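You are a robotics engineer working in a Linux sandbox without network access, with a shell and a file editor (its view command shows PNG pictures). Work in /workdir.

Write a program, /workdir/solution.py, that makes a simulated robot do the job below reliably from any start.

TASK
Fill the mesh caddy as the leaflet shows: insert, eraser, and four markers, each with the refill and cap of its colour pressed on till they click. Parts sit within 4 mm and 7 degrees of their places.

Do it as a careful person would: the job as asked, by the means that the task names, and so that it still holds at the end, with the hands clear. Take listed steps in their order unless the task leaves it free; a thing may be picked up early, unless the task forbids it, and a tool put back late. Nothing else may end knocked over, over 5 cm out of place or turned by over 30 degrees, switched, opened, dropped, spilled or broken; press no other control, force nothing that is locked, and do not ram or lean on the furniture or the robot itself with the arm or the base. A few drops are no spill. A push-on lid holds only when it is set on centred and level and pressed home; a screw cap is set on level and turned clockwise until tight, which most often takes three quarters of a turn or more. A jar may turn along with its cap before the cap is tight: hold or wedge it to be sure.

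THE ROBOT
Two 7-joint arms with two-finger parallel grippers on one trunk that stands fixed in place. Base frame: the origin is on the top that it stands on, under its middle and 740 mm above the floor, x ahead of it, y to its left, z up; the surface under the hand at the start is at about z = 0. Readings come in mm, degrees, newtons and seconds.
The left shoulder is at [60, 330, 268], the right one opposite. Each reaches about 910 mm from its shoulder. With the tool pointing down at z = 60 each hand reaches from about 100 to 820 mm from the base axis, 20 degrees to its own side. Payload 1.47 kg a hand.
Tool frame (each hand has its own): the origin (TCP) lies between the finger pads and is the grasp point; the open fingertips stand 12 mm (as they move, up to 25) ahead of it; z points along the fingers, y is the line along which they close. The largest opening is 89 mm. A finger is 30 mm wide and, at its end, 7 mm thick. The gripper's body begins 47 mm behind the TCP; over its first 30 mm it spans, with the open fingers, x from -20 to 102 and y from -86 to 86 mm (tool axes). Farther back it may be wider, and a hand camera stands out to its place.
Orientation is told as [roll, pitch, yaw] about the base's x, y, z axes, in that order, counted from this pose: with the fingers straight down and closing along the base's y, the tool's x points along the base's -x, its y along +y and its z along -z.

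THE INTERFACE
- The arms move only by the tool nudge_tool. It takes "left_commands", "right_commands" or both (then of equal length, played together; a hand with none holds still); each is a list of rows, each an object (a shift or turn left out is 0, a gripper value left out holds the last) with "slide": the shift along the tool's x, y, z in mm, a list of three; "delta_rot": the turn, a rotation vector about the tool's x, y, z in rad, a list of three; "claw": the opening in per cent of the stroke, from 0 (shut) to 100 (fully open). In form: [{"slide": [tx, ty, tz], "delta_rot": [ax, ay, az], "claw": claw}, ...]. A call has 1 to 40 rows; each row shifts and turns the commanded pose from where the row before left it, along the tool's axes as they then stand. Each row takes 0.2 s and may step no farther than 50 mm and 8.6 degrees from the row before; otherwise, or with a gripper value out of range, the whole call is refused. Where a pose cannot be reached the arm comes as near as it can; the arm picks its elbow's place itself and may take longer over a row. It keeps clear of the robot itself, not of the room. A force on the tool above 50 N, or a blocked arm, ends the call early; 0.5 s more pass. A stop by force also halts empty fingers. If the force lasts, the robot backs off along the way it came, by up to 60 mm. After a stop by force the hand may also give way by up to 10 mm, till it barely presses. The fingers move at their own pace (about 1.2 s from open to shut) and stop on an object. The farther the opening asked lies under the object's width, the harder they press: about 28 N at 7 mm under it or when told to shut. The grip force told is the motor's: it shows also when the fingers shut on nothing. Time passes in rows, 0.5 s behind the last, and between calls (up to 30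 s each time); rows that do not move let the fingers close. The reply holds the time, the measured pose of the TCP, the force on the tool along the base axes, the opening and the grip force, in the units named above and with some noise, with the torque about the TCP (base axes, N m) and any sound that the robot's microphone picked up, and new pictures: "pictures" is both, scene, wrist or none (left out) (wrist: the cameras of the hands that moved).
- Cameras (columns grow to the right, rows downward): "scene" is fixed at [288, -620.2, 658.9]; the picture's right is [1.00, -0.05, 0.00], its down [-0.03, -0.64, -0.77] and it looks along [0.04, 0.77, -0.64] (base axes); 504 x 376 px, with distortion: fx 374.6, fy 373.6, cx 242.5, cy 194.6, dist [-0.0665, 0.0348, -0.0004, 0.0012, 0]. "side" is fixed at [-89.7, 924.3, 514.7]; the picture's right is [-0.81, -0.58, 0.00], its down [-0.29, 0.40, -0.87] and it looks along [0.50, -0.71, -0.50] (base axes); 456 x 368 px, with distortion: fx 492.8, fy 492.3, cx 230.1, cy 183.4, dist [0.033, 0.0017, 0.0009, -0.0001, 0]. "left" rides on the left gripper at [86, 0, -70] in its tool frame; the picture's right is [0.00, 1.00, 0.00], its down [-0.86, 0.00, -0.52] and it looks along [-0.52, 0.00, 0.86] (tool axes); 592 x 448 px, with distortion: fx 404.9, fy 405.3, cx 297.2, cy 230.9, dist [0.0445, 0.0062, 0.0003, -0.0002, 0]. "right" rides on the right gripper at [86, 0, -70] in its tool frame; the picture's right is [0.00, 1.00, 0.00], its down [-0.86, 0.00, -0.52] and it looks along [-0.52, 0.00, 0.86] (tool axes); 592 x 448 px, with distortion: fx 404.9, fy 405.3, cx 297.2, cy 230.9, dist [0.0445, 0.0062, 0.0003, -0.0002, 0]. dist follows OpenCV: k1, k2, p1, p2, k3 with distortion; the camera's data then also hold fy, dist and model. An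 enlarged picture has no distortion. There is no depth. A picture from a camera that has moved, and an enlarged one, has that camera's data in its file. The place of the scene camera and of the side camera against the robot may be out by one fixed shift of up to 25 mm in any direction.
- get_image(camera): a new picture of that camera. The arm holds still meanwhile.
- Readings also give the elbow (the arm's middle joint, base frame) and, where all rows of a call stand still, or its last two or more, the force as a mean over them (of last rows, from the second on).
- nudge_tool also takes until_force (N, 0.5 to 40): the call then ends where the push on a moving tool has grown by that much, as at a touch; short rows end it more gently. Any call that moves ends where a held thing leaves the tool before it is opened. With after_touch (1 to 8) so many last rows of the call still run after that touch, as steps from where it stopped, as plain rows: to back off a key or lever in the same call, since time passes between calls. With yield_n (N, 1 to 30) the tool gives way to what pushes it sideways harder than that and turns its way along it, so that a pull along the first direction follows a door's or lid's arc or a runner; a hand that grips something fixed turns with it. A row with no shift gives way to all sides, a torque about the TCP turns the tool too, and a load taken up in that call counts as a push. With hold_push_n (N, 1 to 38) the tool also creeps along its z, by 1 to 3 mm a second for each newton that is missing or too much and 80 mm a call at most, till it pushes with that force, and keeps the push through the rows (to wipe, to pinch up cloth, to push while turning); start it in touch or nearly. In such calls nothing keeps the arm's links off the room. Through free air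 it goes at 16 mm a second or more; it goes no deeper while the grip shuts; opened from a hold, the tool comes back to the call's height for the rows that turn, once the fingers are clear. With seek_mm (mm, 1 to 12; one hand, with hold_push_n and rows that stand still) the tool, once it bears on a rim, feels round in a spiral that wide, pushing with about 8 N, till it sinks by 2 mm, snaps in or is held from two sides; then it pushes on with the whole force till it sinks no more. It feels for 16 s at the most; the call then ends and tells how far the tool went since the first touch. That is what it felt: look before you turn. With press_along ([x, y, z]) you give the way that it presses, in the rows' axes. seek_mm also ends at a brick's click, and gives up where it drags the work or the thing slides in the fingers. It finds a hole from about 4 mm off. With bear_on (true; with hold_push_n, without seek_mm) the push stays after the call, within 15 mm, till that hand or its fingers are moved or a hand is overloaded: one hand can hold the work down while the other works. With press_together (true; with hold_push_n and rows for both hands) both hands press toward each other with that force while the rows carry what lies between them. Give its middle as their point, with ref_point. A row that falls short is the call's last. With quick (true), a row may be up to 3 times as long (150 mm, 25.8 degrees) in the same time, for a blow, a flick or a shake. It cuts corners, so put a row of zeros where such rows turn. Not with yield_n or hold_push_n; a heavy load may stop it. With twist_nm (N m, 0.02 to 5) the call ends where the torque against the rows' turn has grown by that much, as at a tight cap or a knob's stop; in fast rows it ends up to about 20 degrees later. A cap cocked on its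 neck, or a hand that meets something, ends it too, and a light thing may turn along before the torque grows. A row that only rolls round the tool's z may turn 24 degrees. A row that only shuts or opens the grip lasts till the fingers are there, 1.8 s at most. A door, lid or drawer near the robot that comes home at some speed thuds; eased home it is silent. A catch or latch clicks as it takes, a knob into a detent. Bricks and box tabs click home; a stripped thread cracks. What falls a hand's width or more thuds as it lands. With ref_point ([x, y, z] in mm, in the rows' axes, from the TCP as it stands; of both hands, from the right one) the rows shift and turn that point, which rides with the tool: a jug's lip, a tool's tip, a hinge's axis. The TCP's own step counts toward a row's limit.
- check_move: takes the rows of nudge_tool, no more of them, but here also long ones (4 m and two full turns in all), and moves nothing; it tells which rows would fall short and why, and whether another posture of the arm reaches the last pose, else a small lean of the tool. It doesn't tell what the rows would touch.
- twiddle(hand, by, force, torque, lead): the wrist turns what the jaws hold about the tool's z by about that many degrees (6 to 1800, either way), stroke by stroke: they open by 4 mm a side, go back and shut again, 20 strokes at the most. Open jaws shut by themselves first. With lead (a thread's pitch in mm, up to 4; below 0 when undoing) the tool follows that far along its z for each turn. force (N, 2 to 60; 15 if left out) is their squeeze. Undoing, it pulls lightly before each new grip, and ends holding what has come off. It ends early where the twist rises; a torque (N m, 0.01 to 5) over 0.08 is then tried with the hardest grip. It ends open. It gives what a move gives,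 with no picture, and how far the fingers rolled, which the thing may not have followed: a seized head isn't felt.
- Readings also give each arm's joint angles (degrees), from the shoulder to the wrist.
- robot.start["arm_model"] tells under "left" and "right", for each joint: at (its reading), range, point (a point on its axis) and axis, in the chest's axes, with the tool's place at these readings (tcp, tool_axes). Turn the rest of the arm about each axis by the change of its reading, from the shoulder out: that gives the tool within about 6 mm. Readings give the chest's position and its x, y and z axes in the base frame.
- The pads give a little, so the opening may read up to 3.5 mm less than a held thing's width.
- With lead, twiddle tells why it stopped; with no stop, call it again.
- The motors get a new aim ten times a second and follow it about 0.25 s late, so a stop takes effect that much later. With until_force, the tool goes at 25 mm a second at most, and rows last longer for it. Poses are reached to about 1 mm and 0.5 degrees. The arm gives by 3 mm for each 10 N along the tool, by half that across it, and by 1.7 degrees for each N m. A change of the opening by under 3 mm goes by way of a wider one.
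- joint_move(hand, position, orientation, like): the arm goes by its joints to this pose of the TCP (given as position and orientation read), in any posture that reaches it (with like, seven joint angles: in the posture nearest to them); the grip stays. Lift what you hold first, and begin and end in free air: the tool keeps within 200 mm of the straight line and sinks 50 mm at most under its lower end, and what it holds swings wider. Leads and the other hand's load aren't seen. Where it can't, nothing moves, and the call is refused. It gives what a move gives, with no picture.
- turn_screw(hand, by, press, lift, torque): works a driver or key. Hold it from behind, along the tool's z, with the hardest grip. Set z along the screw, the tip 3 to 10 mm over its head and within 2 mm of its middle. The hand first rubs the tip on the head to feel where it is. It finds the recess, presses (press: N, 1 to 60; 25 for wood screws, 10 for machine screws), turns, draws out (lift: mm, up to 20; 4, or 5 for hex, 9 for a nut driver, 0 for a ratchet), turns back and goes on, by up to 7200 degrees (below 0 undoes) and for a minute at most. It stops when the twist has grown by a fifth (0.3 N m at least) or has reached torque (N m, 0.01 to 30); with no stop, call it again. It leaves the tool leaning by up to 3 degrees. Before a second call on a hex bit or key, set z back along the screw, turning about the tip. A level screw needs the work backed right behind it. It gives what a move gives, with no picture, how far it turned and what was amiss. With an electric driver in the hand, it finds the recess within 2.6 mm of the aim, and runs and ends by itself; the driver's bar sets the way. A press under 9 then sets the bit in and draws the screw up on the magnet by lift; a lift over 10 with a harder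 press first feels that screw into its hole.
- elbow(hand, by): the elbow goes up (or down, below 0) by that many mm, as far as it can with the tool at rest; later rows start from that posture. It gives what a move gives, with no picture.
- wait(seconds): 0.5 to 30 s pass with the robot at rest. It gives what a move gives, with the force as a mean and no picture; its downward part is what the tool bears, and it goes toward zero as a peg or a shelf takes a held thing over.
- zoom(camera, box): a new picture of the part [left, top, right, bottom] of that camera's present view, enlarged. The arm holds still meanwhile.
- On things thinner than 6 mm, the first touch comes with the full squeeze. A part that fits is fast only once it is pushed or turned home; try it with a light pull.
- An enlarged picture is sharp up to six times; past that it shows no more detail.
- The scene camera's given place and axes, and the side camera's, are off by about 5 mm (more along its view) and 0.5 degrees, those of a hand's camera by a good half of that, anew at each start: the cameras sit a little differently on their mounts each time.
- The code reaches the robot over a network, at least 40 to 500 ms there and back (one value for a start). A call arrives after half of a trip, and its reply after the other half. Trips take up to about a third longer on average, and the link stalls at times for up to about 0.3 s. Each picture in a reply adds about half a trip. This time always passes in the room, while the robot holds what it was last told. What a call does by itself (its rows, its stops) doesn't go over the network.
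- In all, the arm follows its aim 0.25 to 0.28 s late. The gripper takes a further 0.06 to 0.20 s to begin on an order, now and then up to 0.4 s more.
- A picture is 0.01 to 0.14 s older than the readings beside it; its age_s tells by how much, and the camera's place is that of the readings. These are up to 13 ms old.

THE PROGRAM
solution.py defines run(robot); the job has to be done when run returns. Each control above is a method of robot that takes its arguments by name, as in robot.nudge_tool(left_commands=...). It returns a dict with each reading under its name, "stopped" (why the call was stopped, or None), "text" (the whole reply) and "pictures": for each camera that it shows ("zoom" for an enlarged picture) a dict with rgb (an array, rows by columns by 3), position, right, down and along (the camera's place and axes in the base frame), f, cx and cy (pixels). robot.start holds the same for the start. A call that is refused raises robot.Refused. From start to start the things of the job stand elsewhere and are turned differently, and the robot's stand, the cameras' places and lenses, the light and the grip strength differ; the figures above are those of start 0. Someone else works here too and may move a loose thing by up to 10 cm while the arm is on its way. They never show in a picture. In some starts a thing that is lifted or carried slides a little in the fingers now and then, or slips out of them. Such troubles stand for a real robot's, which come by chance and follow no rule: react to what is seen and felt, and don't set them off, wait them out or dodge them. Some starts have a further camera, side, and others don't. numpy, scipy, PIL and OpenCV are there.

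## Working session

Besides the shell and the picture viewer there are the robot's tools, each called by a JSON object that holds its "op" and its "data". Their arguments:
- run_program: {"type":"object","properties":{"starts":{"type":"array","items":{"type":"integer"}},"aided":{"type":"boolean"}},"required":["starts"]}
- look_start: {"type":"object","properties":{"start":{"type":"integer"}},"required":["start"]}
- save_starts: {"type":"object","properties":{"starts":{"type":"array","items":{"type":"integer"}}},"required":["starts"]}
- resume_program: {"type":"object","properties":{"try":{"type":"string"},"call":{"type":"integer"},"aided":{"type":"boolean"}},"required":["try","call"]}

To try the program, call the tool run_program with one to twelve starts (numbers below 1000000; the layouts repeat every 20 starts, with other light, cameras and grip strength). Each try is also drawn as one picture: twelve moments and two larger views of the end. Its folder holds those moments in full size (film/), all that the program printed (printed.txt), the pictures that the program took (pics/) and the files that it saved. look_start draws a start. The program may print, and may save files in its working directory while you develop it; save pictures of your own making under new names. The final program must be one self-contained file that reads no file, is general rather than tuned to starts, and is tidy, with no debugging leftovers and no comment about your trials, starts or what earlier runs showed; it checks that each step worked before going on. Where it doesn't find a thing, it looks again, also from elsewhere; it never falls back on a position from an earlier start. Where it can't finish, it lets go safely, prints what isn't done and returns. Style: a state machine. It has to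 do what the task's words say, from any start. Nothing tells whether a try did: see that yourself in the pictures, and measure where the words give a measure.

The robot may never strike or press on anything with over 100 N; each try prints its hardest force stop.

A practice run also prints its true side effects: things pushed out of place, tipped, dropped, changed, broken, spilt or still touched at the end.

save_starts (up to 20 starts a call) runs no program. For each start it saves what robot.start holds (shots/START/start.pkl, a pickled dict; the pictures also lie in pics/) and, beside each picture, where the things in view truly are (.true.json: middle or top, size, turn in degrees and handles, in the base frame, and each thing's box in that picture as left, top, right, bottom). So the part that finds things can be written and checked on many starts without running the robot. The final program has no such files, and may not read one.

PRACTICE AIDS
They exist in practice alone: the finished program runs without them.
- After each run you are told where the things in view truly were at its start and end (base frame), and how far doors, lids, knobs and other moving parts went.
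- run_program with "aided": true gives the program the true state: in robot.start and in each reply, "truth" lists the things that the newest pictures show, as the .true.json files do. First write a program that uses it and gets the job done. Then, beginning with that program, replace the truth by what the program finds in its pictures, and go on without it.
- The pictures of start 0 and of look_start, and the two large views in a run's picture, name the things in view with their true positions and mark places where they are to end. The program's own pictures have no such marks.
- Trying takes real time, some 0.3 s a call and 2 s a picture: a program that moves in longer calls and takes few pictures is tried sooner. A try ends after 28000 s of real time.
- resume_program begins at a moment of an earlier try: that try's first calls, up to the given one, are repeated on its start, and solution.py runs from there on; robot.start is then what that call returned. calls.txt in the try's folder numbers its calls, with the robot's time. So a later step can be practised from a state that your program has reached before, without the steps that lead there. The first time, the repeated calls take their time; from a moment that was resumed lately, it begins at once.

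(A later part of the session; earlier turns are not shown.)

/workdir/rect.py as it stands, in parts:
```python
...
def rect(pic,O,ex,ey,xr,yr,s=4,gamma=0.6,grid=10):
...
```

```bash
cd /workdir && cat src/p1_geometry.py
```

```text
"""Fill the mesh caddy as its leaflet shows: insert, barrels, refills, caps, eraser.

The parts are found with the hand cameras by fitting their known shapes to the
pictures. Every grasp and placing is picked from many candidates with a
collision model of the desk. A state machine works through the leaflet's steps
and checks each of them. Lengths are in mm, angles in degrees, and a pose is a
4 x 4 matrix in the base frame.
"""
from collections import Counter, namedtuple

import cv2
import numpy as np
from scipy import ndimage
from scipy.spatial.transform import Rotation

# ------------------------------------------------------------------ geometry

X, Y, Z = np.eye(3)
inverse = np.linalg.inv


def unit(vectors):
    return vectors / np.maximum(np.linalg.norm(vectors, axis=-1, keepdims=True), 1e-9)


def frame(position=(0, 0, 0), rotation=np.eye(3)):
    pose = np.eye(4)
    pose[:3, :3], pose[:3, 3] = rotation, position
    return pose


def turn(axis, degrees):
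    return frame(rotation=cv2.Rodrigues(np.radians(degrees) * np.asarray(axis, float))[0])


def twist(step):
    """The pose made of a shift (first three) and a rotation vector (last three)."""
    return frame(step[:3]) @ turn(step[3:], 1)


def untwist(pose):
    return np.r_[pose[:3, 3], Rotation.from_matrix(pose[:3, :3]).as_rotvec(degrees=True)]


def from_axes(position, *axes):
    return frame(position, Rotation.from_matrix(np.transpose(axes)).as_matrix())


def along(position, axis, side):
    """A pose with its z on `axis` and its x as near to `side` as can be."""
    y = unit(np.cross(axis, side))
    return from_axes(position, np.cross(y, axis), y, axis)


def apply(pose, points):
    """Carry points (n, 3) by a pose, or by each of a stack of poses."""
    return points @ np.swapaxes(pose[..., :3, :3], -1, -2) + pose[..., None, :3, 3]


def heading(degrees):
    return np.array([np.cos(np.radians(degrees)), np.sin(np.radians(degrees)), 0])


def angle_between(a, b):
    return np.degrees(np.arccos(np.clip(unit(a) @ unit(b), -1, 1)))


# -------------------------------------------------------------------- shapes

class Piece:
    """A convex prism with rounded corners; `profile` lists (height, inset) from below."""

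    def __init__(self, length, width, radius, profile, tinted=True, at=(0, 0)):
        self.tinted, self.radius = tinted, radius
        self.low, self.high = profile[0][0], profile[-1][0]
        self.centre = np.array([*at, (self.low + self.high) / 2])
        self.core = np.array([length / 2 - radius, width / 2 - radius])
        angles = np.radians(np.arange(3.75, 360, 7.5))
        rim = np.c_[np.cos(angles), np.sin(angles)]
        self.vertices = np.vstack([
            np.c_[at + np.sign(rim) * self.core + rim * (radius - inset), np.full(len(rim), z)]
            for z, inset in profile])

    def distance(self, points):
        offset = np.abs(points - self.centre)
        x, y = offset[..., 0] - self.core[0], offset[..., 1] - self.core[1]
        flat = (np.hypot(np.maximum(x, 0), np.maximum(y, 0))
                + np.minimum(np.maximum(x, y), 0) - self.radius)
        z = offset[..., 2] - (self.high - self.low) / 2
        return (np.hypot(np.maximum(flat, 0), np.maximum(z, 0))
                + np.minimum(np.maximum(flat, z), 0))


def drum(radius, profile, tinted=True, at=(0, 0)):
    return Piece(2 * radius, 2 * radius, radius, profile, tinted, at)


def block(length, width, low, high, radius=0.1, tinted=True, at=(0, 0)):
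    return Piece(length, width, radius, [(low, 0), (high, 0)], tinted, at)


# The leaflet's colours from left to right, seen from the tray, and the holes for them.
COLOURS = ('black', 'red', 'blue', 'green')
HOLES = (-54, -18, 18, 54)
CADDY_FLOOR, CADDY_RIM, TRAY_RIM = 4, 44, 14
COMPARTMENT_Y, TRAY_Y = 33.3, -29.5
INSERT_HEIGHT, ERASER_HEIGHT, CAP_HEIGHT = 52, 32, 45
BARREL_SHOULDER, BARREL_LENGTH, REFILL_COLLAR = 85, 95, 66
RACK_FLOOR, RACK_HEIGHT, RACK_PITCH = 4, 36, 42

# Each shape stands on z = 0. Its tinted pieces have the colour by which it is seen.
SHAPES = {
    'caddy': [block(160, 122.5, 0, CADDY_FLOOR),
              block(158, 54.5, CADDY_FLOOR, CADDY_RIM, 7, at=(0, COMPARTMENT_Y)),
              block(122, 62, CADDY_FLOOR, TRAY_RIM, 6, at=(0, TRAY_Y))],
    'insert': [block(150, 46, 0, INSERT_HEIGHT - 0.01, tinted=False)]
    + [drum(11.6, [(INSERT_HEIGHT, 0)], at=(x, 0)) for x in HOLES],
    'eraser': [block(108, 48, 0, 8, 2, tinted=False),
               Piece(110, 50, 3, [(8, 0), (30, 0), (ERASER_HEIGHT, 2)])],
    'barrel': [drum(10.5, [(0, 2), (2, 0), (13, 0)]),
               drum(10.5, [(13, 0), (73, 0)], tinted=False),
               drum(10.5, [(73, 0), (BARREL_SHOULDER, 0)]),
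               drum(8.6, [(BARREL_SHOULDER, 0), (94, 0), (BARREL_LENGTH, 0.8)])],
    'refill': [drum(6.1, [(0, 1), (1, 0), (REFILL_COLLAR, 0)]),
               drum(8.1, [(REFILL_COLLAR, 0), (76, 0), (86, 4.3)], tinted=False),
               drum(2.5, [(86, 0), (91, 0), (94, 1.2)])],
    'cap': [drum(11.25, [(0, 0), (43, 0), (CAP_HEIGHT, 2)])],
    'rack': [block(170, 44, 0, RACK_HEIGHT, tinted=False)],
    'leaflet': [block(420, 324, -6, 0)],
}
ROUND = ('barrel', 'refill', 'cap')


class Thing:
    """A shape with a colour and, once it has been seen, a pose."""

    def __init__(self, kind, colour=None, pose=None, pieces=None):
        self.kind, self.colour, self.pose = kind, colour, pose
        self.pieces = pieces or SHAPES[kind]
        self.name = f'{colour} {kind}' if kind in ROUND else kind
        self.vertices = np.vstack([piece.vertices for piece in self.pieces])
        low, high = self.vertices.min(0), self.vertices.max(0)
        self.middle, self.size = (low + high) / 2, high - low

    def at(self, pose):
        return Thing(self.kind, self.colour, pose, self.pieces)

    def point(self, *local):
        return apply(self.pose, np.array([local], float))[0]

    @property
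    def centre(self):
        return self.point(*self.middle)

    @property
    def axis(self):
        return self.pose[:3, 2]

    def distance(self, points):
        local = (points - self.pose[:3, 3]) @ self.pose[:3, :3]
        return np.min([piece.distance(local) for piece in self.pieces], axis=0)

    def spheres(self):
        """Rows of (x, y, z, radius) that fill the shape, in its own frame."""
        radius = self.size.min() / 2 if self.kind in ROUND else 10
        reach = np.maximum(self.size / 2 - radius, 0)
        ticks = [np.linspace(-r, r, int(np.ceil(r / radius)) + 1) for r in reach]
        grid = np.stack(np.meshgrid(*ticks), -1).reshape(-1, 3) + self.middle
        return np.c_[grid, np.full(len(grid), radius)]


def clearance(things, centres, radii, far=60):
    """The least gap between spheres (..., n, 3) and the things, up to `far`."""
    gaps = np.full(centres.shape[:-1], float(far))
    radii = np.broadcast_to(radii, gaps.shape)
    for thing in things:
        reach = np.linalg.norm(thing.size) / 2 + far + radii
        near = np.sum((centres - thing.centre) ** 2, -1) < reach ** 2
        if near.any():
            gaps[near] = np.minimum(gaps[near], thing.distance(centres[near]) - radii[near])
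    return gaps.min(-1)


# ------------------------------------------------------------------- gripper

FULL_OPENING, PAD_HALF_WIDTH = 88.8, 15
TOOL_DOWN = np.diag([-1., 1, -1, 1])
CAMERA_ON_TOOL = from_axes([86.3, 0, -70], Y, [-0.856, 0, -0.517], [-0.517, 0, 0.856])


def fingertip(opening):
    """How far the fingertips stand ahead of the TCP: they swing on a linkage."""
    return np.sqrt(55 ** 2 - (opening / 2 - 8.5) ** 2) - 29.7


def gripper_spheres(opening):
    """Rows of (x, y, z, radius) in the tool frame: both fingers, then body and camera."""
    tip, inner = fingertip(opening), opening / 2
    pivot = np.array([0, inner + 11.5, tip - 46, 8])
    knuckle = np.array([0, np.interp(opening, [21, 50, 89], [53, 64, 78]),
                        np.interp(opening, [21, 50, 89], [-45, -51, -65]), 9])
    finger = [(x, inner + 3.75, tip - 3.75 - back, 3.75)
              for x in np.linspace(-11.5, 11.5, 5) for back in (0, 7, 14, 22, 31)]
    finger += [(x, inner + 8, tip - back, 5.5) for x in (-3, 3) for back in (13.5, 22, 30, 38)]
    finger += [pivot + [x, 0, 0, 0] for x in (-7, 7)]
    finger += list(np.linspace(pivot, knuckle, 5)[1:]) + [(knuckle + [0, 50, -80, 9]) / 2]
    finger = np.array(finger)
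    body = [(0, y, z, 30) for y in (-25, 0, 25) for z in (-73, -100, -128)]
    body += [(-35, 0, -110, 26), (62, 0, -120, 16), (96, 0, -86, 29)]
    return np.vstack([finger, finger * [1, -1, 1, 1], body])


class Trouble(Exception):
    """A step did not go as planned."""
```

```bash
cd /workdir && cat src/p3_motion.py src/x_collect.py
```

```text
# ---------------------------------------------------------------------- arms

MAST = [Thing('mast', pose=frame(), pieces=[drum(48, [(0, 0), (100, 0)])]),
        Thing('mast', pose=frame([0, 0, 60]) @ turn(Y, -15), pieces=[drum(30, [(0, 0), (800, 0)])])]
LINK_RADII = np.array([62, 58, 58, 62, 62] + [50, 46, 44, 44, 44, 44] + [52, 42, 42, 42.])
UPPER_ARM, FOREARM, WRIST = slice(0, 5), slice(5, 11), slice(11, 15)


class Arm:
    """Kinematics of one arm, for many postures at once."""

    def __init__(self, model, chest):
        self.zero, self.limits = np.array(model['at']), np.array(model['range'])
        self.points = apply(chest, np.array(model['point']))
        self.axes = unit(np.array(model['axis']) @ chest[:3, :3].T)
        self.tool = chest @ from_axes(model['tcp'], *model['tool_axes'])
        self.shoulder = self.points[0]
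        self.column = Thing('column', pose=frame(self.shoulder * [1, 1, 0]), pieces=[
            drum(66, [(0, 0), (15, 0)]), drum(48, [(15, 0), (self.shoulder[2], 0)])])

    def forward(self, postures):
        """The tool's poses, and a point on each joint's axis and its direction."""
        link = np.tile(np.eye(4), (len(postures), 1, 1))
        points, axes = [], []
        for point, axis, angle in zip(self.points, self.axes, np.radians(postures - self.zero).T):
            points.append(link[:, :3, :3] @ point + link[:, :3, 3])
            axes.append(link[:, :3, :3] @ axis)
            joint = np.tile(np.eye(4), (len(postures), 1, 1))
            joint[:, :3, :3] = Rotation.from_rotvec(np.outer(angle, axis)).as_matrix()
            joint[:, :3, 3] = point - joint[:, :3, :3] @ point
            link = link @ joint
        return link @ self.tool, np.stack(points, 1), np.stack(axes, 1)

    def solve(self, poses, postures, rounds):
        """Postures that reach the poses with the third joint as given, and which of them do."""
        postures, free = postures.copy(), [0, 1, 3, 4, 5, 6]
        for _ in range(rounds):
            tools, points, axes = self.forward(postures)
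            spin = poses[:, :3, :3] @ np.swapaxes(tools[:, :3, :3], 1, 2)
            error = np.c_[(poses - tools)[:, :3, 3] / 300, Rotation.from_matrix(spin).as_rotvec()]
            levers = np.cross(axes, tools[:, None, :3, 3] - points) / 300
            rates = np.concatenate([levers, axes], 2)[:, free]
            step = np.linalg.solve(rates @ np.swapaxes(rates, 1, 2) + 1e-3 * np.eye(6),
                                   rates @ error[..., None])[..., 0]
            step /= np.maximum(np.abs(step).max(1, keepdims=True) / 0.5, 1)
            postures[:, free] += np.degrees(step)
        postures[:, ::2] = (postures[:, ::2] + 180) % 360 - 180
        return postures, np.linalg.norm(error, axis=1) < 3e-3

    def seeds(self, poses):
        """For each pose some elbow-up postures to start the search from."""
        styles = np.array([(0, -10, elbow, 120, *wrist, 0) for elbow in (0, -35, 35)
                           for wrist in ((0, 75), (140, -45))], float)
        poses = np.repeat(poses, len(styles), 0)
        postures = np.tile(styles, (len(poses) // len(styles), 1))
        wrist = poses[:, :3, 3] - 240 * poses[:, :3, 2] - self.shoulder
        bearing = np.degrees(np.arctan2(wrist[:, 1], wrist[:, 0]))
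        postures[:, 0] = bearing * np.sign(self.axes[0, 2]) - postures[:, 2]
        tools, _, axes = self.forward(postures)
        sine = np.sum(np.cross(tools[:, :3, 1], poses[:, :3, 1]) * axes[:, 6], 1)
        postures[:, 6] = np.degrees(np.arctan2(sine, np.sum(tools[:, :3, 1] * poses[:, :3, 1], 1)))
        return postures, len(styles)

    def slack(self, postures):
        return np.minimum(postures - self.limits[:, 0], self.limits[:, 1] - postures).min(-1)

    def links(self, postures):
        """The tool's poses and the centres of the spheres that stand for the links."""
        tools, points, axes = self.forward(postures)
        shoulder, upper, elbow, wrist, flange = (points[:, i] for i in (0, 2, 3, 4, 6))
        bend = wrist + axes[:, 4] * np.sum((elbow - wrist) * axes[:, 4], 1, keepdims=True)
        centres = [*np.linspace(shoulder, upper, 4), elbow, *np.linspace(bend, wrist, 7),
                   *np.linspace(flange - 105 * tools[:, :3, 2], flange - 15 * tools[:, :3, 2], 3)]
        return tools, np.stack(centres, 1)


def sphere_gap(centres, radii, others, other_radii):
    apart = np.linalg.norm(centres[..., :, None, :] - others[..., None, :, :], axis=-1)
    return (apart - radii[:, None] - other_radii).min((-1, -2))


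Plan = namedtuple('Plan', 'cost index posture path')


class Rig:
    """The robot's latest readings, its two hands and what is known of the desk."""

    def __init__(self, robot):
        self.robot, self.readings, self.sounds = robot, robot.start, []
        self.things = []
        self.hands = [Hand(self, side) for side in ('left', 'right')]

    def call(self, control, **arguments):
        self.readings = getattr(self.robot, control)(**arguments)
        if self.readings.get('heard'):
            self.sounds.append(str(self.readings['heard']))
        return self.readings

    def obstacles(self, ignore=()):
        return [thing for thing in self.things if thing.pose is not None and thing not in ignore
                and not any(thing is hand.load for hand in self.hands)]


class Hand:
    """One arm with its gripper and camera."""

    def __init__(self, rig, side):
        self.rig, self.side = rig, side
        start = rig.readings
        self.arm = Arm(start['arm_model'][side],
                       from_axes(start['chest position'], *start['chest axes']))
        self.trim = np.eye(4)       # from the read pose to the one that the camera reports
        self.mount = np.eye(4)      # from the reported pose of the camera to its true one
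        self.calibrated = False
        self.aim = self.pose        # where the last order leads
        self.load, self.hold = None, None   # the thing in the fingers, its pose in the tool frame

    def read(self, name):
        return np.array(self.rig.readings[f'{self.side}_{name}'], float)

    @property
    def pose(self):
        rotation = Rotation.from_euler('xyz', self.read('orientation'), degrees=True)
        return frame(self.read('position'), rotation.as_matrix()) @ TOOL_DOWN @ self.trim

    @property
    def opening(self):
        return float(self.read('width'))

    @property
    def posture(self):
        return self.read('joint angles')

    @property
    def other(self):
        return next(hand for hand in self.rig.hands if hand is not self)

    def spheres(self):
        """The gripper and its load as rows of (x, y, z, radius) in the tool frame."""
        spheres = gripper_spheres(self.opening)
        if self.load is None:
            return spheres
        load = self.load.spheres()
        return np.vstack([np.c_[apply(self.hold, load[:, :3]), load[:, 3]], spheres])

    # Planning

    def robot_gap(self, postures, spheres, with_other=True):
        """The least gap between the moving parts of this arm and the rest of the robot."""
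        tools, links = self.arm.links(postures)
        hand, radii = apply(tools, spheres[:, :3]), spheres[:, 3]
        outer = np.concatenate([links[:, FOREARM.start:], hand], 1)
        outer_radii = np.r_[LINK_RADII[FOREARM.start:], radii]
        gaps = [clearance([self.arm.column, self.other.arm.column, *MAST], outer, outer_radii),
                sphere_gap(outer[:, 5:], outer_radii[5:], links[:, :3], LINK_RADII[:3] - 8),
                sphere_gap(hand, radii, links[:, FOREARM], LINK_RADII[FOREARM])]
        if with_other:
            tool, other_links = self.other.arm.links(self.other.posture[None])
            other_hand = self.other.spheres()[::-1][:12]
            gaps.append(sphere_gap(
                np.concatenate([links, hand[:, ::4]], 1), np.r_[LINK_RADII, radii[::4]],
                np.concatenate([other_links, apply(tool, other_hand[:, :3])], 1),
                np.r_[LINK_RADII, other_hand[:, 3] + 30]) - 20)
        return np.min(gaps, 0)

    def plan(self, paths, costs, spheres, ignore=(), margin=1.0, most=40):
        """The cheapest of the paths (n, k, 4, 4) that the arm can follow without touching.

        Each path leads from a high pose down to the work.
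        """
        paths, obstacles = np.asarray(paths), self.rig.obstacles(ignore)
        centres = apply(paths, spheres[:, :3])
        room = clearance(obstacles, centres, spheres[:, 3]).min(1)
        above_desk = (centres[..., 2] - spheres[:, 3]).min((1, 2)) > 0.5
        costs = costs + 60 / (np.maximum(room, 0) + 2)
        order = [i for i in np.argsort(costs) if room[i] >= margin and above_desk[i]]
        plans = []
        while order and len(plans) < 8:
            batch, order = np.array(order[:most]), order[most:]
            plans += self.postures_for(paths[batch], costs[batch], batch, spheres, obstacles)
        return sorted(plans, key=lambda plan: plan.cost)

    def postures_for(self, paths, costs, labels, spheres, obstacles):
        postures, styles = self.arm.seeds(paths[:, -1])
        rows = np.repeat(np.arange(len(paths)), styles)
        worst = np.zeros(len(rows))
        for stage in np.unique(np.linspace(0, paths.shape[1] - 1, 3).astype(int))[::-1]:
            first = stage == paths.shape[1] - 1
            solved, good = self.arm.solve(paths[rows, stage], postures, 22 if first else 9)
            good &= (self.arm.slack(solved) > 5) & (first | (np.abs(solved - postures).max(1) < 50))
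            rows, postures, worst = rows[good], solved[good], worst[good]
            if not len(rows):
                return []
            links = self.arm.links(postures)[1]
            room = np.minimum(clearance(obstacles, links, LINK_RADII),
                              (links[..., 2] - LINK_RADII).min(1))
            gap = self.robot_gap(postures, spheres, with_other=False)
            strain = (200 / np.maximum(room, 1) + 100 / (np.maximum(gap, 0) + 4)
                      + 60 / self.arm.slack(postures) + 0.06 * np.abs(postures[:, 2])
                      + 0.02 * np.abs(postures[:, 4]) + 60 / (np.abs(postures[:, 5]) + 5))
            good = (room > 8) & (gap > 2)
            rows, postures, worst = rows[good], postures[good], np.maximum(worst, strain)[good]
            if not len(rows):
                return []
        total = costs[rows] + worst + 0.01 * np.abs(postures - self.posture).sum(1)
        best = [min(np.flatnonzero(rows == row), key=total.__getitem__) for row in np.unique(rows)]
        return [Plan(total[i], labels[rows[i]], postures[i], paths[rows[i]]) for i in best]

    def sweep_is_free(self, start, end):
        """Whether the joints can turn evenly from one posture to the other."""
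        postures = np.linspace(start, end, int(np.abs(end - start).max() / 5) + 3)
        tools, links = self.arm.links(postures)
        spheres, obstacles = self.spheres(), self.rig.obstacles()
        track = tools[:, :3, 3]
        chord = unit(track[-1] - track[0])
        swing = np.linalg.norm(track - track[0] - np.outer((track - track[0]) @ chord, chord), axis=1)
        if swing.max() > 170 or track[:, 2].min() < min(track[0, 2], track[-1, 2]) - 35:
            return False
        room = np.minimum(clearance(obstacles, links, LINK_RADII),
                          clearance(obstacles, apply(tools, spheres[:, :3]), spheres[:, 3]))
        gap = self.robot_gap(postures, spheres)
        return (room.min() >= min(25, room[0] - 2, room[-1] - 2)
                and gap.min() >= min(12, gap[0] - 2, gap[-1] - 2))

    def route(self, goal):
        """Postures that lead to the goal by free sweeps, or None."""
        start = self.posture
        if self.sweep_is_free(start, goal):
            return [goal]
        random = np.random.default_rng(0)
        for spread in np.linspace(5, 40, 120):
            stops = np.linspace(start, goal, random.integers(3, 5))
            stops[1:-1] += random.normal(0, spread, 7) * [1, 1, 0.3, 1, 0.5, 1, 0.5]
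            if self.arm.slack(stops[1:-1]).min() > 5 and all(map(self.sweep_is_free, stops, stops[1:])):
                return list(stops[1:])
        return None

    # Moving

    def travel(self, plans):
        """Go to the high end of the first of the plans that the robot accepts; return that plan."""
        for plan in plans[:8]:
            route = self.route(plan.posture)
            if route is None:
                continue
            try:
                for posture in route:
                    last = posture is route[-1]
                    self.swing(plan.path[0] if last else self.arm.forward(posture[None])[0][0], posture)
            except self.rig.robot.Refused:
                continue
            if len(plan.path) == 1 or self.can_slide(plan.path[-1]):
                return plan
        raise Trouble(f'the {self.side} arm finds no way to the work')

    def swing(self, pose, posture):
        orientation = Rotation.from_matrix((pose @ TOOL_DOWN)[:3, :3]).as_euler('xyz', degrees=True)
        reply = self.rig.call('joint_move', hand=self.side, position=pose[:3, 3].tolist(),
                              orientation=orientation.tolist(), like=posture.tolist())
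        self.aim = self.pose if reply['stopped'] else pose
        if reply['stopped']:
            raise Trouble(f'the {self.side} arm was stopped on its way')

    def rows(self, target, step):
        """Rows that lead in a straight line from the last order to the target."""
        way = untwist(inverse(self.aim) @ target)
        count = int(np.ceil(max(np.linalg.norm(way[:3]) / step, np.linalg.norm(way[3:]) / 6, 1)))
        return [{'slide': (way[:3] @ turn(way[3:], i / count)[:3, :3] / count).tolist(),
                 'delta_rot': np.radians(way[3:] / count).tolist()} for i in range(count)]

    def nudge(self, rows, **options):
        return self.rig.call('nudge_tool', **{f'{self.side}_commands': rows}, **options)

    def can_slide(self, target):
        reply = self.rig.robot.check_move(**{f'{self.side}_commands': self.rows(target, 20)[:40]})
        return 'would fall short' not in reply['text']

    def slide(self, target, step=25, guard=None):
        """Move straight to the target; False if a touch of `guard` newtons ended the move."""
        rows, options = self.rows(target, step), {'until_force': guard} if guard else {}
        for first in range(0, len(rows), 40):
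            reply = self.nudge(rows[first:first + 40], **options)
            if 'out of reach' in reply['text'] or (reply['stopped'] and not guard):
                self.aim = self.pose
                raise Trouble(f'the {self.side} hand was held up')
            if reply['stopped']:
                way = unit(target[:3, 3] - self.aim[:3, 3])
                self.aim = frame(way * (way @ (self.pose - target)[:3, 3])) @ target
                return False
        self.aim = target
        return True

    def shift(self, offset, step=25, guard=None):
        return self.slide(frame(offset) @ self.aim, step, guard)

    def settle(self, point=(0, 0, 0), tolerance=0.5):
        """Take out the arm's error at a point of the tool frame.

        The arm ignores tiny orders, so each correction goes by way of a short rise.
        """
        for _ in range(6):
            error = (self.aim - self.pose)[:3] @ np.r_[point, 1]
            if np.linalg.norm(error * [1, 1, 0.6]) < tolerance:
                return
            self.nudge([{'slide': (step @ self.aim[:3, :3]).tolist()}
                        for step in (0.7 * error + 2 * Z, -2 * Z)])

    def open_to(self, opening):
        self.nudge([{'claw': float(np.clip(100 * opening / FULL_OPENING, 0, 100))}])

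    def rise(self, height):
        """Go straight up until nothing of the hand and its load is under that height."""
        spheres = self.spheres()
        lift = height - (apply(self.aim, spheres[:, :3])[:, 2] - spheres[:, 3]).min()
        if lift > 2:
            self.shift(lift * Z)

import pickle,time
def camera_poses(position,target,rolls):
    return [along(position,unit(np.array(target,float)-position),heading(r))@inverse(CAMERA_ON_TOOL) for r in rolls]
def run(robot):
    rig=Rig(robot); rig.things=[Thing('slab',pose=frame([700,0,0]),pieces=[block(300,1400,0,270)]),Thing('low',pose=frame([400,0,0]),pieces=[block(600,1400,0,140)])]
    out=[]
    for h in rig.hands: h.rise(290)
    def go(h,poses,costs):
        t=time.process_time()
        pl=h.plan(np.array(poses)[:,None],np.array(costs,float),h.spheres())
        t1=time.process_time()
        try: p=h.travel(pl)
        except Trouble as e: print('TROUBLE',e,len(pl)); return False
        print(h.side,p.index,round(p.cost,1),p.posture.round(),np.abs(h.posture-p.posture).max().round(),'cpu',round(t1-t,2),round(time.process_time()-t1,2),rig.readings['clock'])
        return True
    def park(h):
        s=np.sign(h.arm.shoulder[1]); ys=range(0,360,30)
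        go(h,[frame([300,480*s,340])@turn(Z,y)@TOOL_DOWN for y in ys],[0 for y in ys])
    rolls=np.arange(0,360,15); rc=[8*abs(np.cos(np.radians(r))) for r in rolls]
    for h in rig.hands:
        park(h.other); s=np.sign(h.arm.shoulder[1])
        for cam,tg in (((330,440,440),(330,440,0)),((360,170,440),(380,170,0)),((270,100,430),(200,100,0)),((350,60,440),(520,60,0))):
            cam=np.array(cam)*[1,s,1.]; tg=np.array(tg)*[1,s,1.]
            if go(h,camera_poses(cam,tg,rolls),rc):
                p=robot.zoom(camera=h.side,box=[0,0,592,448])['pictures']['zoom']; out.append((h.side,h.opening,p))
    pickle.dump(out,open('survey.pkl','wb'))
```

```bash
cd /workdir && cat mont.py rect.py && cat runs/011_start0/printed.txt | head -50 && python3 -c "
import pickle,cv2,numpy as np
d=pickle.load(open('runs/011_start0/survey.pkl','rb'))
for i,(s,o,p) in enumerate(d):
    print(i,s,o,p['rgb'].shape,p['f'],p['cx'],p['cy'],np.round(p['position']),np.round(p['along'],2),p.keys())
    cv2.imwrite(f'v/sv{i}.png',p['rgb'][...,::-1])
" && python3 mont.py v/sv_m.png 3 600 v/sv[0-7].png
```

```text
import sys,cv2,numpy as np
# mont.py out cols w files...
out,cols,w=sys.argv[1],int(sys.argv[2]),int(sys.argv[3]); fs=sys.argv[4:]
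h=int(w*0.757); ims=[]
for f in fs:
    a=cv2.imread(f)
    if a is None: a=np.zeros((h,w,3),np.uint8)
    a=cv2.resize(a,(w,h),interpolation=cv2.INTER_AREA if a.shape[1]>w else cv2.INTER_CUBIC); cv2.putText(a,f.split('/')[-1][:-4],(3,14),0,0.5,(0,255,255),1); ims.append(a)
while len(ims)%cols: ims.append(ims[0]*0)
cv2.imwrite(out,np.vstack([np.hstack(ims[i:i+cols]) for i in range(0,len(ims),cols)]))
import numpy as np,cv2,pickle
def project(pic,P):
    d=np.asarray(P,float)-pic['position']; z=d@pic['along']; x=d@pic['right']/z; y=d@pic['down']/z
    if 'dist' in pic:
        k1,k2,p1,p2,k3=pic['dist']; r=x*x+y*y; g=1+k1*r+k2*r*r+k3*r**3
        x,y=x*g+2*p1*x*y+p2*(r+2*x*x), y*g+p1*(r+2*y*y)+2*p2*x*y
    return np.stack([pic['cx']+pic['f']*x,pic['cy']+pic.get('fy',pic['f'])*y],-1)
def rect(pic,O,ex,ey,xr,yr,s=4,gamma=0.6,grid=10):
    X,Y=np.meshgrid(np.arange(xr[0],xr[1],1/s),np.arange(yr[0],yr[1],1/s))
    uv=project(pic,np.array(O)+X[...,None]*np.array(ex)+Y[...,None]*np.array(ey)).astype(np.float32)
    im=cv2.remap(pic['rgb'][:,:,::-1],uv[...,0],uv[...,1],cv2.INTER_CUBIC)
    im=(255*(im/255.)**gamma).astype(np.uint8); g=im.copy()
    if grid:
      for x in range(int(np.ceil(xr[0]/grid))*grid,xr[1],grid):
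        u=int((x-xr[0])*s); cv2.line(g,(u,0),(u,im.shape[0]),(0,255,255) if x else (0,0,255),1)
        if x%(2*grid)==0: cv2.putText(im,str(x),(u-8,12),0,0.4,(0,255,0)); cv2.putText(g,str(x),(u-8,12),0,0.4,(0,255,0))
      for y in range(int(np.ceil(yr[0]/grid))*grid,yr[1],grid):
        v=int((y-yr[0])*s); cv2.line(g,(0,v),(im.shape[1],v),(0,255,255) if y else (0,0,255),1)
        if y%(2*grid)==0: cv2.putText(im,str(y),(0,v),0,0.4,(0,255,0)); cv2.putText(g,str(y),(0,v),0,0.4,(0,255,0))
    return cv2.addWeighted(im,.75,g,.25,0)
right 9 9.2 [ -32.  -38.    0.  132.   -0.   86. -122.] 2.0 cpu 0.02 0.01 3.4
left 18 13.2 [-43. -69.   0. 156.  22.  71. -46.] 0.0 cpu 0.02 0.01 6.9
left 18 12.1 [ 46. -56.   0. 152. -27.  62.  55.] 2.0 cpu 0.03 0.01 10.3
left 18 9.5 [ 73. -48.   0. 142. -21.  80.  76.] 4.0 cpu 0.02 0.0 12.2
left 18 10.9 [ 63. -36.   0. 147. -58.  56.  92.] 3.0 cpu 0.02 0.0 14.4
left 10 9.8 [-32. -38.   0. 132.  -0.  86.  88.] 0.0 cpu 0.02 0.0 17.6
right 18 11.2 [-43. -69.   0. 156.  22.  71. -46.] 0.0 cpu 0.02 0.01 20.1
right 18 12.0 [ 46. -56.   0. 152. -27.  62.  55.] 2.0 cpu 0.03 0.01 23.5
right 18 9.5 [ 73. -48.   0. 142. -21.  80.  76.] 4.0 cpu 0.02 0.0 25.4
right 18 10.9 [ 63. -36.   0. 147. -58.  56.  92.] 3.0 cpu 0.02 0.0 27.6
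0 left 88.8 (450, 592, 3) 413.1 296.9 232.0 [331. 440. 440.] [ 0. -0. -1.] dict_keys(['position', 'right', 'down', 'along', 'f', 'cx', 'cy', 'age_s', 'rgb'])
1 left 88.8 (450, 592, 3) 413.1 296.9 232.0 [361. 170. 440.] [ 0.05 -0.   -1.  ] dict_keys(['position', 'right', 'down', 'along', 'f', 'cx', 'cy', 'age_s', 'rgb'])
2 left 88.8 (450, 592, 3) 413.1 296.9 232.0 [271. 101. 430.] [-0.16 -0.   -0.99] dict_keys(['position', 'right', 'down', 'along', 'f', 'cx', 'cy', 'age_s', 'rgb'])
3 left 88.8 (450, 592, 3) 413.1 296.9 232.0 [351.  60. 439.] [ 0.36 -0.   -0.93] dict_keys(['position', 'right', 'down', 'along', 'f', 'cx', 'cy', 'age_s', 'rgb'])
4 right 88.7 (450, 592, 3) 413.1 296.9 232.0 [ 329. -440.  440.] [ 0.  0. -1.] dict_keys(['position', 'right', 'down', 'along', 'f', 'cx', 'cy', 'age_s', 'rgb'])
5 right 88.7 (450, 592, 3) 413.1 296.9 232.0 [ 360. -169.  440.] [ 0.04 -0.   -1.  ] dict_keys(['position', 'right', 'down', 'along', 'f', 'cx', 'cy', 'age_s', 'rgb'])
6 right 88.7 (450, 592, 3) 413.1 296.9 232.0 [ 269. -100.  430.] [-0.16 -0.   -0.99] dict_keys(['position', 'right', 'down', 'along', 'f', 'cx', 'cy', 'age_s', 'rgb'])
7 right 88.7 (450, 592, 3) 413.1 296.9 232.0 [350. -60. 440.] [ 0.36 -0.   -0.93] dict_keys(['position', 'right', 'down', 'along', 'f', 'cx', 'cy', 'age_s', 'rgb'])
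```

View /workdir/v/sv_m.png

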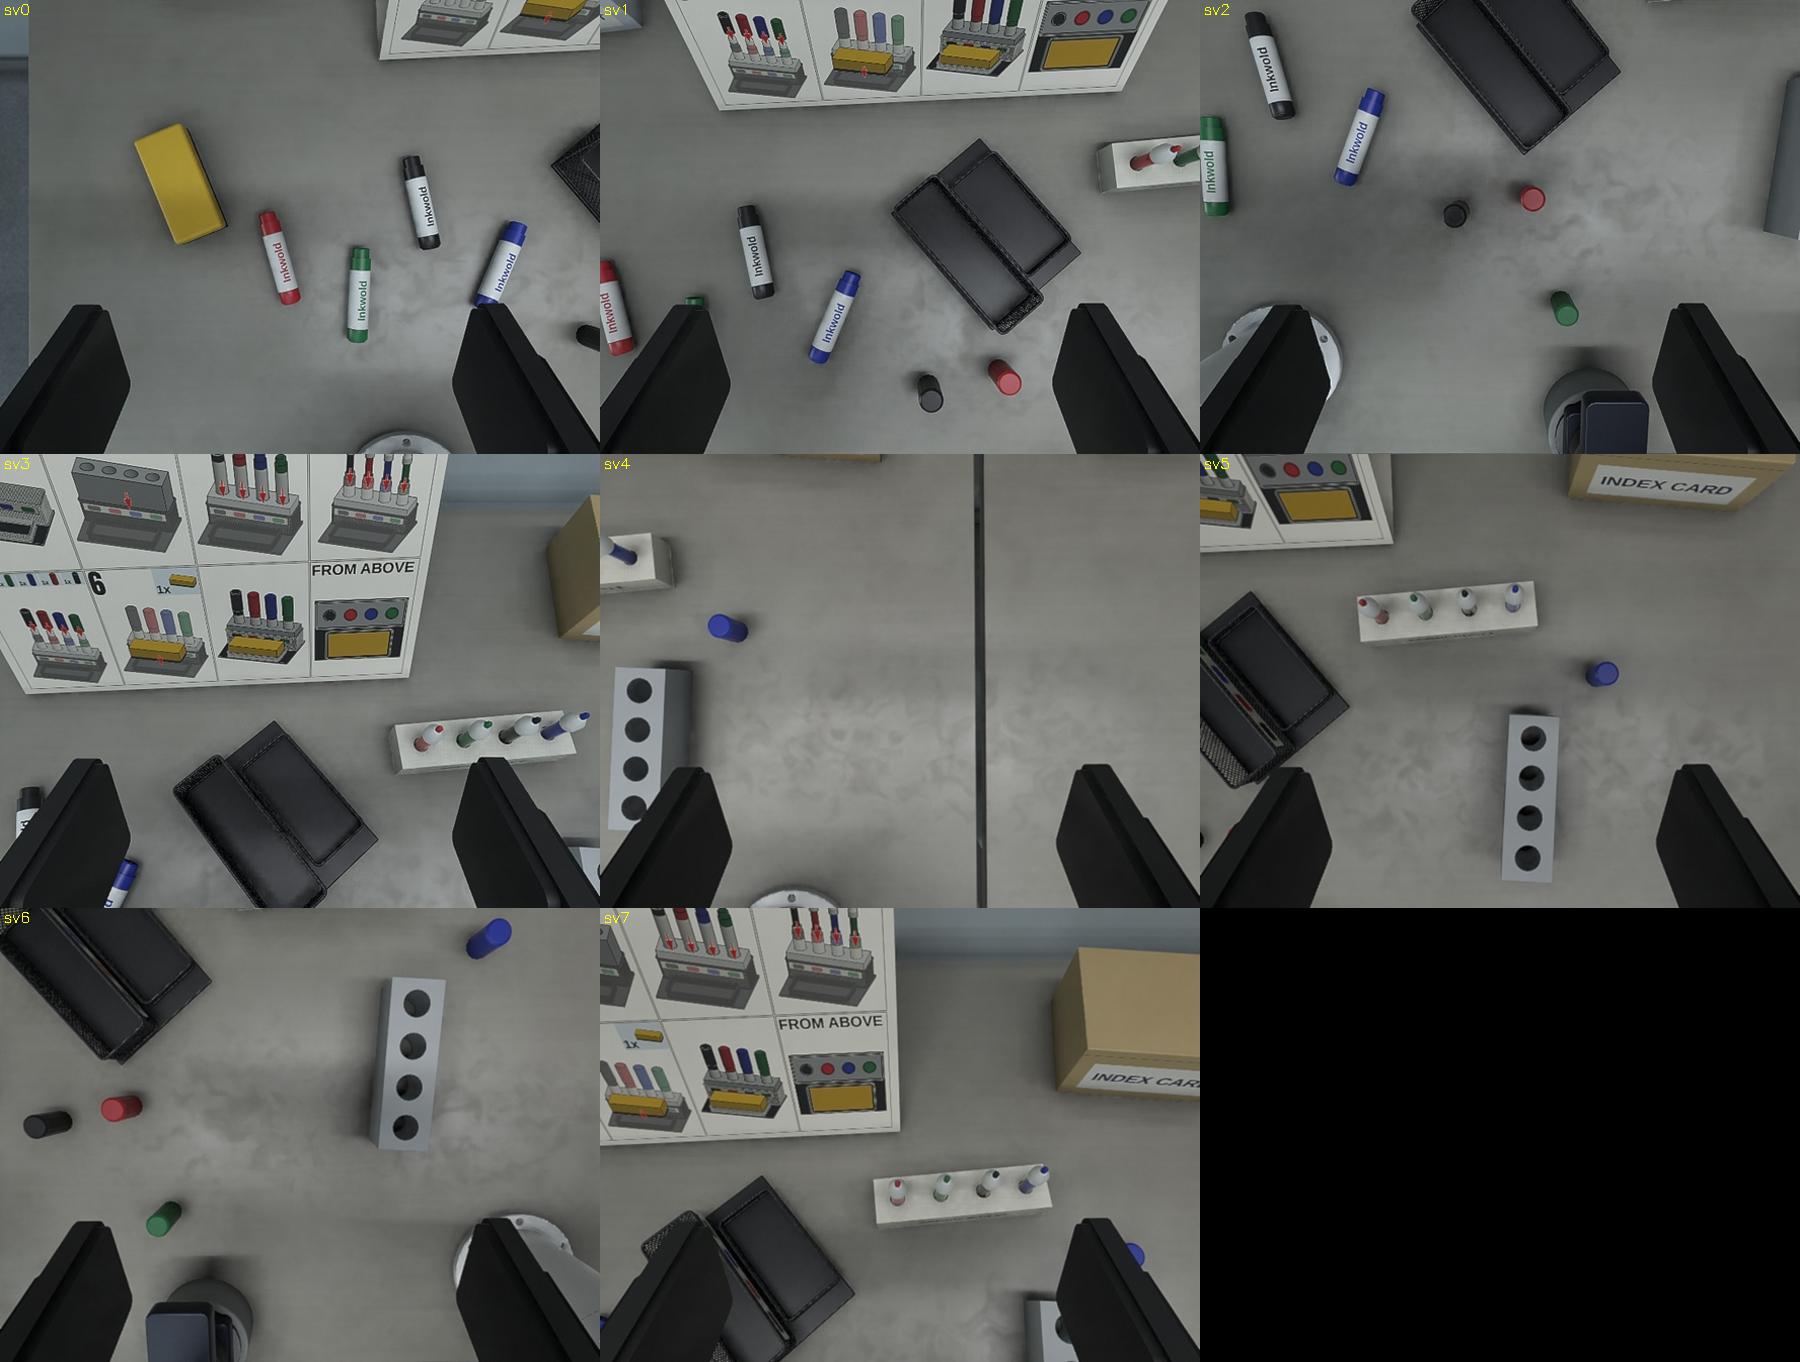

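```bash
cd /workdir && cat summ.py && python3 summ.py | head -60; ls start0/pics shots/1/pics; python3 -c "
import json
print(json.dumps(json.load(open('shots/2/pics/000_scene.true.json')))[:3000])"
```

```text
import json,glob,pickle
for s in range(20):
    T={}
    for f in glob.glob(f'shots/{s}/pics/*.true.json'):
        for t in json.load(open(f))['things']: T[t['name']]=t
    st=pickle.load(open(f'shots/{s}/start.pkl','rb'))
    o=[]
    for n in sorted(T, key=lambda n:n.split()[::-1]):
        t=T[n]
        if n.endswith('refill'): continue
        nn=n.replace(' marker barrel','B').replace(' pen cap','C').replace('black','k').replace('blue','b').replace('green','g').replace('red','r').split()[-1]
        c=t['centre']
        o.append(f"{nn}({c[0]:.0f},{c[1]:.0f}" + (f",{t['yaw']:.0f}" if not nn.endswith('C') or t['tilt'] else '') + (' LYING' if nn.endswith('C') and t['tilt'] else '')+(f" T{t['tilt']}" if not nn.endswith('C') and not nn.endswith('B') and t['tilt'] else '')+(f" T{t['tilt']}" if nn.endswith('B') and t['tilt']!=90 else '')+')')
    print(s,len(st['pictures']),' '.join(o))
0 4 kB(359,315,102) bB(294,234,67) gB(266,378,87) rB(304,459,106) caddy(378,79,40) kC(222,140) bC(388,-273) gC(126,34) rC(237,68) eraser(378,556,22) insert(274,-200,177) leaflet(614,150,-87)
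1 4 kB(265,211,101) bB(208,139,89) gB(398,188,88) rB(324,338,113) box(585,-440,-95) caddy(361,-16,44) kC(193,-274) bC(171,13) gC(389,-444) rC(77,-197) eraser(171,399,-180) insert(375,-240,77)
2 4 kB(285,154,89) bB(280,94,110) gB(297,244,102) rB(336,327,112) caddy(327,-63,105) kC(172,-325,74 LYING) bC(201,-261) gC(135,-88) rC(426,-455) eraser(452,212,138) insert(429,-271,-86) rack(339,-258,-84)
3 4 kB(352,218,83) bB(268,95,113) gB(222,212,68) rB(320,345,81) caddy(351,-39,89) kC(171,-387) bC(220,-280) gC(248,-106) rC(183,4) eraser(468,170,68) insert(492,-247,-91) rack(350,-279,-95)
4 4 kB(346,202,90) bB(357,148,90) gB(351,268,72) rB(417,377,68) caddy(270,8,82) kC(109,-133) bC(322,-441) gC(280,-323) rC(274,-280) eraser(486,26,127) insert(467,-136,89) rack(350,-208,-93)
5 4 kB(445,258,102) bB(278,271,96) gB(237,351,110) rB(289,448,105) caddy(430,103,-69) kC(127,-212) bC(164,-113) gC(439,-94) rC(485,-167) eraser(511,359,32) insert(235,140,-153) rack(345,-151,-94)
6 4 kB(265,220,101) bB(216,116,75) gB(325,288,75) rB(287,361,113) caddy(382,-21,-78) kC(167,-296) bC(285,-273) gC(440,-141) rC(178,-224) eraser(511,240,61) insert(447,-259,-86) rack(350,-245,-90)
7 4 kB(218,220,97) bB(367,193,90) gB(417,286,92) rB(318,345,108) caddy(278,17,61) kC(466,-77) bC(128,-241) gC(263,-312) rC(404,12) eraser(576,242,-101) insert(296,-175,167) rack(427,-233,-98)
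8 4 kB(392,114,81) bB(214,-25,115) gB(238,144,107) rB(297,225,85) caddy(399,-167,170) kC(367,-20) bC(438,51) gC(479,-320) rC(322,-410) eraser(479,223,-152) insert(226,-508,130) rack(405,-392,-85)
9 4 kB(379,215,100) bB(327,154,80) gB(206,227,82) rB(197,314,115) caddy(198,-78,5) kC(336,-31) bC(243,73) gC(241,-310) rC(416,59) eraser(461,317,-176) insert(453,-219,-113) leaflet(628,32,-93)
10 4 kB(307,213,73) bB(189,20,100) gB(335,274,93) rB(251,339,72) box(635,420,-83) caddy(381,-21,108) kC(210,-371) bC(252,159) gC(223,-121) rC(142,-72) eraser(443,256,108) insert(454,-236,91)
11 4 kB(275,106,84) bB(433,68,77) gB(389,168,106) rB(257,242,103) caddy(352,-66,166) kC(235,-392) bC(420,-498) rC(112,-420) eraser(134,68,-145) insert(439,-272,59) leaflet(640,-65,-95) rack(326,-283,-91)
12 4 kB(332,208,98) bB(371,159,88) gB(451,288,90) rB(239,339,112) caddy(355,30,-152) kC(443,-126) bC(161,144) gC(190,-265) rC(394,-124) eraser(370,426,-6) insert(75,-155,-91) leaflet(614,-11,-90)
13 4 kB(174,153,87) bB(273,63,90) gB(178,233,106) rB(394,138,58) caddy(248,-62,144) kC(342,-473) bC(437,-111) gC(430,-188) rC(85,17) eraser(413,256,135) insert(383,-311,104) leaflet(586,-78,-95)
14 4 kB(400,180,99) bB(270,250,73) gB(300,321,107) rB(235,404,87) caddy(363,37,106) kC(230,-373) bC(256,-306) gC(75,-167) rC(271,173) eraser(424,380,-123) insert(371,-191,9) rack(218,-68,-87)
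15 4 kB(461,255,135) bB(346,171,112) gB(225,167,94) rB(332,336,72) caddy(325,-1,147) kC(545,-305) bC(477,-213) gC(154,-237) rC(99,-87) eraser(288,428,153) insert(407,-220,77) rack(290,-250,-97)
16 4 kB(308,61,106) bB(348,-27,84) gB(165,16,94) rB(330,195,84) caddy(151,-139,-147) kC(66,-442) bC(174,-362) gC(446,-542) rC(330,-98) eraser(383,-189,143) insert(387,-363,-73) leaflet(584,-187,-93)
17 4 kB(437,222,133) bB(312,157,90) gB(314,231,83) rB(311,366,62) caddy(378,35,-86) kC(478,-69) bC(261,-26) gC(372,-93) rC(202,-179) eraser(203,166,-111) insert(233,-284,-37) leaflet(644,55,-89)
18 4 kB(305,218,104) bB(425,165,66) gB(260,278,89) rB(291,333,103) caddy(390,5,-92) kC(213,-370) bC(217,29) gC(418,-122) rC(267,20) eraser(449,336,-93) insert(464,-257,-97) leaflet(636,-46,-89)
19 4 kB(367,252,97) bB(268,185,93) gB(283,324,86) rB(337,419,78) caddy(340,25,33) kC(178,-31) bC(267,-261) gC(259,-132) rC(79,-188) eraser(479,427,-107) insert(470,-328,-57) rack(346,-240,-99)
shots/1/pics:
000_left.json
000_left.png
000_left.true.json
000_right.json
000_right.png
000_right.true.json
000_scene.json
000_scene.png
000_scene.true.json
000_side.json
000_side.png
000_side.true.json

start0/pics:
000_left.json
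000_left.png
000_right.json
000_right.png
000_scene.json
000_scene.png
000_side.json
000_side.png
{"time_s": 0.0, "things": [{"name": "mesh caddy", "centre": [327.0, -63.0, 22.0], "size": [160.0, 123.0, 44.0], "yaw": 105.0, "tilt": 0, "foot_top_z": [0.0, 44.0], "box": [219, 169, 278, 230]}, {"name": "pen insert", "centre": [429.0, -271.0, 26.0], "size": [150.0, 46.0, 52.0], "yaw": -86.0, "tilt": 0, "foot_top_z": [0.0, 52.0], "box": [217, 237, 267, 308]}, {"name": "board eraser", "centre": [452.0, 212.0, 16.0], "size": [110.0, 50.0, 32.0], "yaw": 138.0, "tilt": 0, "foot_top_z": [0.0, 32.0], "box": [316, 142, 348, 175]}, {"name": "black marker barrel", "centre": [285.0, 154.0, 10.0], "size": [21.0, 21.0, 95.0], "yaw": 89.0, "tilt": 90, "foot_top_z": [-3.0, 23.0], "box": [259, 144, 289, 160]}, {"name": "red marker barrel", "centre": [336.0, 327.0, 10.0], "size": [21.0, 21.0, 95.0], "yaw": 112.0, "tilt": 90, "foot_top_z": [-3.0, 23.0], "box": [296, 124, 326, 133]}, {"name": "blue marker barrel", "centre": [280.0, 94.0, 10.0], "size": [21.0, 21.0, 95.0], "yaw": 110.0, "tilt": 90, "foot_top_z": [-3.0, 23.0], "box": [247, 157, 279, 167]}, {"name": "green marker barrel", "centre": [297.0, 244.0, 10.0], "size": [21.0, 21.0, 95.0], "yaw": 102.0, "tilt": 90, "foot_top_z": [-3.0, 23.0], "box": [275, 132, 305, 143]}, {"name": "black refill", "centre": [341.0, -279.0, 51.0], "size": [16.0, 16.0, 94.0], "yaw": -84.0, "tilt": 0, "foot_top_z": [4.0, 98.0], "box": [203, 237, 212, 257]}, {"name": "black pen cap", "centre": [172.0, -325.0, 11.0], "size": [23.0, 23.0, 45.0], "yaw": 74.0, "tilt": 90, "foot_top_z": [-5.0, 27.0], "box": [133, 234, 150, 252]}, {"name": "red refill", "centre": [332.0, -195.0, 51.0], "size": [16.0, 16.0, 94.0], "yaw": -84.0, "tilt": 0, "foot_top_z": [4.0, 98.0], "box":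 [221, 211, 228, 230]}, {"name": "red pen cap", "centre": [426.0, -455.0, 23.0], "size": [23.0, 23.0, 45.0], "yaw": -133.0, "tilt": 0, "foot_top_z": [0.0, 45.0], "box": [187, 330, 201, 350]}, {"name": "blue refill", "centre": [345.0, -320.0, 51.0], "size": [16.0, 16.0, 94.0], "yaw": -84.0, "tilt": 0, "foot_top_z": [4.0, 98.0], "box": [194, 252, 202, 271]}, {"name": "blue pen cap", "centre": [201.0, -261.0, 23.0], "size": [23.0, 23.0, 45.0], "yaw": 118.0, "tilt": 0, "foot_top_z": [0.0, 45.0], "box": [161, 219, 173, 237]}, {"name": "green refill", "centre": [337.0, -237.0, 51.0], "size": [16.0, 16.0, 94.0], "yaw": -84.0, "tilt": 0, "foot_top_z": [4.0, 98.0], "box": [213, 224, 220, 243]}, {"name": "green pen cap", "centre": [135.0, -88.0, 23.0], "size": [23.0, 23.0, 45.0], "yaw": -128.0, "tilt": 0, "foot_top_z": [0.0, 45.0], "box": [183, 170, 192, 186]}, {"name": "refill rack", "centre": [339.0, -258.0, 18.0], "size": [170.0, 44.0, 36.0], "yaw": -84.0, "tilt": 0, "foot_top_z": [0.0, 36.0], "box": [186, 220, 237, 288]}]}
```

```bash
cd /workdir && cat > /tmp/mast.py <<'E'
import pickle,cv2,numpy as np,sys
sys.path.insert(0,'/workdir')
from rect import *
st=pickle.load(open('shots/0/start.pkl','rb'))
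ims=[]
for c in ('scene','side'):
    p=st['pictures'][c]
    for (O,ex,ey) in (([0,0,0],[1,0,0],[0,0,-1]),):
        ims.append(rect(p,O,ex,ey,(-200,160),(-520,20),s=1.6,grid=20))
d=pickle.load(open('runs/011_start0/survey.pkl','rb'))
for i in (2,6):
    ims.append(rect(d[i][2],[0,0,0],[1,0,0],[0,0,-1],(-200,160),(-520,20),s=1.6,grid=20))
cv2.imwrite('v/mast.png',np.hstack(ims[:2]))
ims=[]
for i in (2,6):
  for z in (0,60,120):
    ims.append(rect(d[i][2],[0,0,z],[0,-1,0],[-1,0,0],(-100,100),(-100,60),s=3,grid=10))
cv2.imwrite('v/mast2.png',np.vstack([np.hstack(ims[:3]),np.hstack(ims[3:])]))
E
python3 /tmp/mast.py
```

```text
(no output)
```

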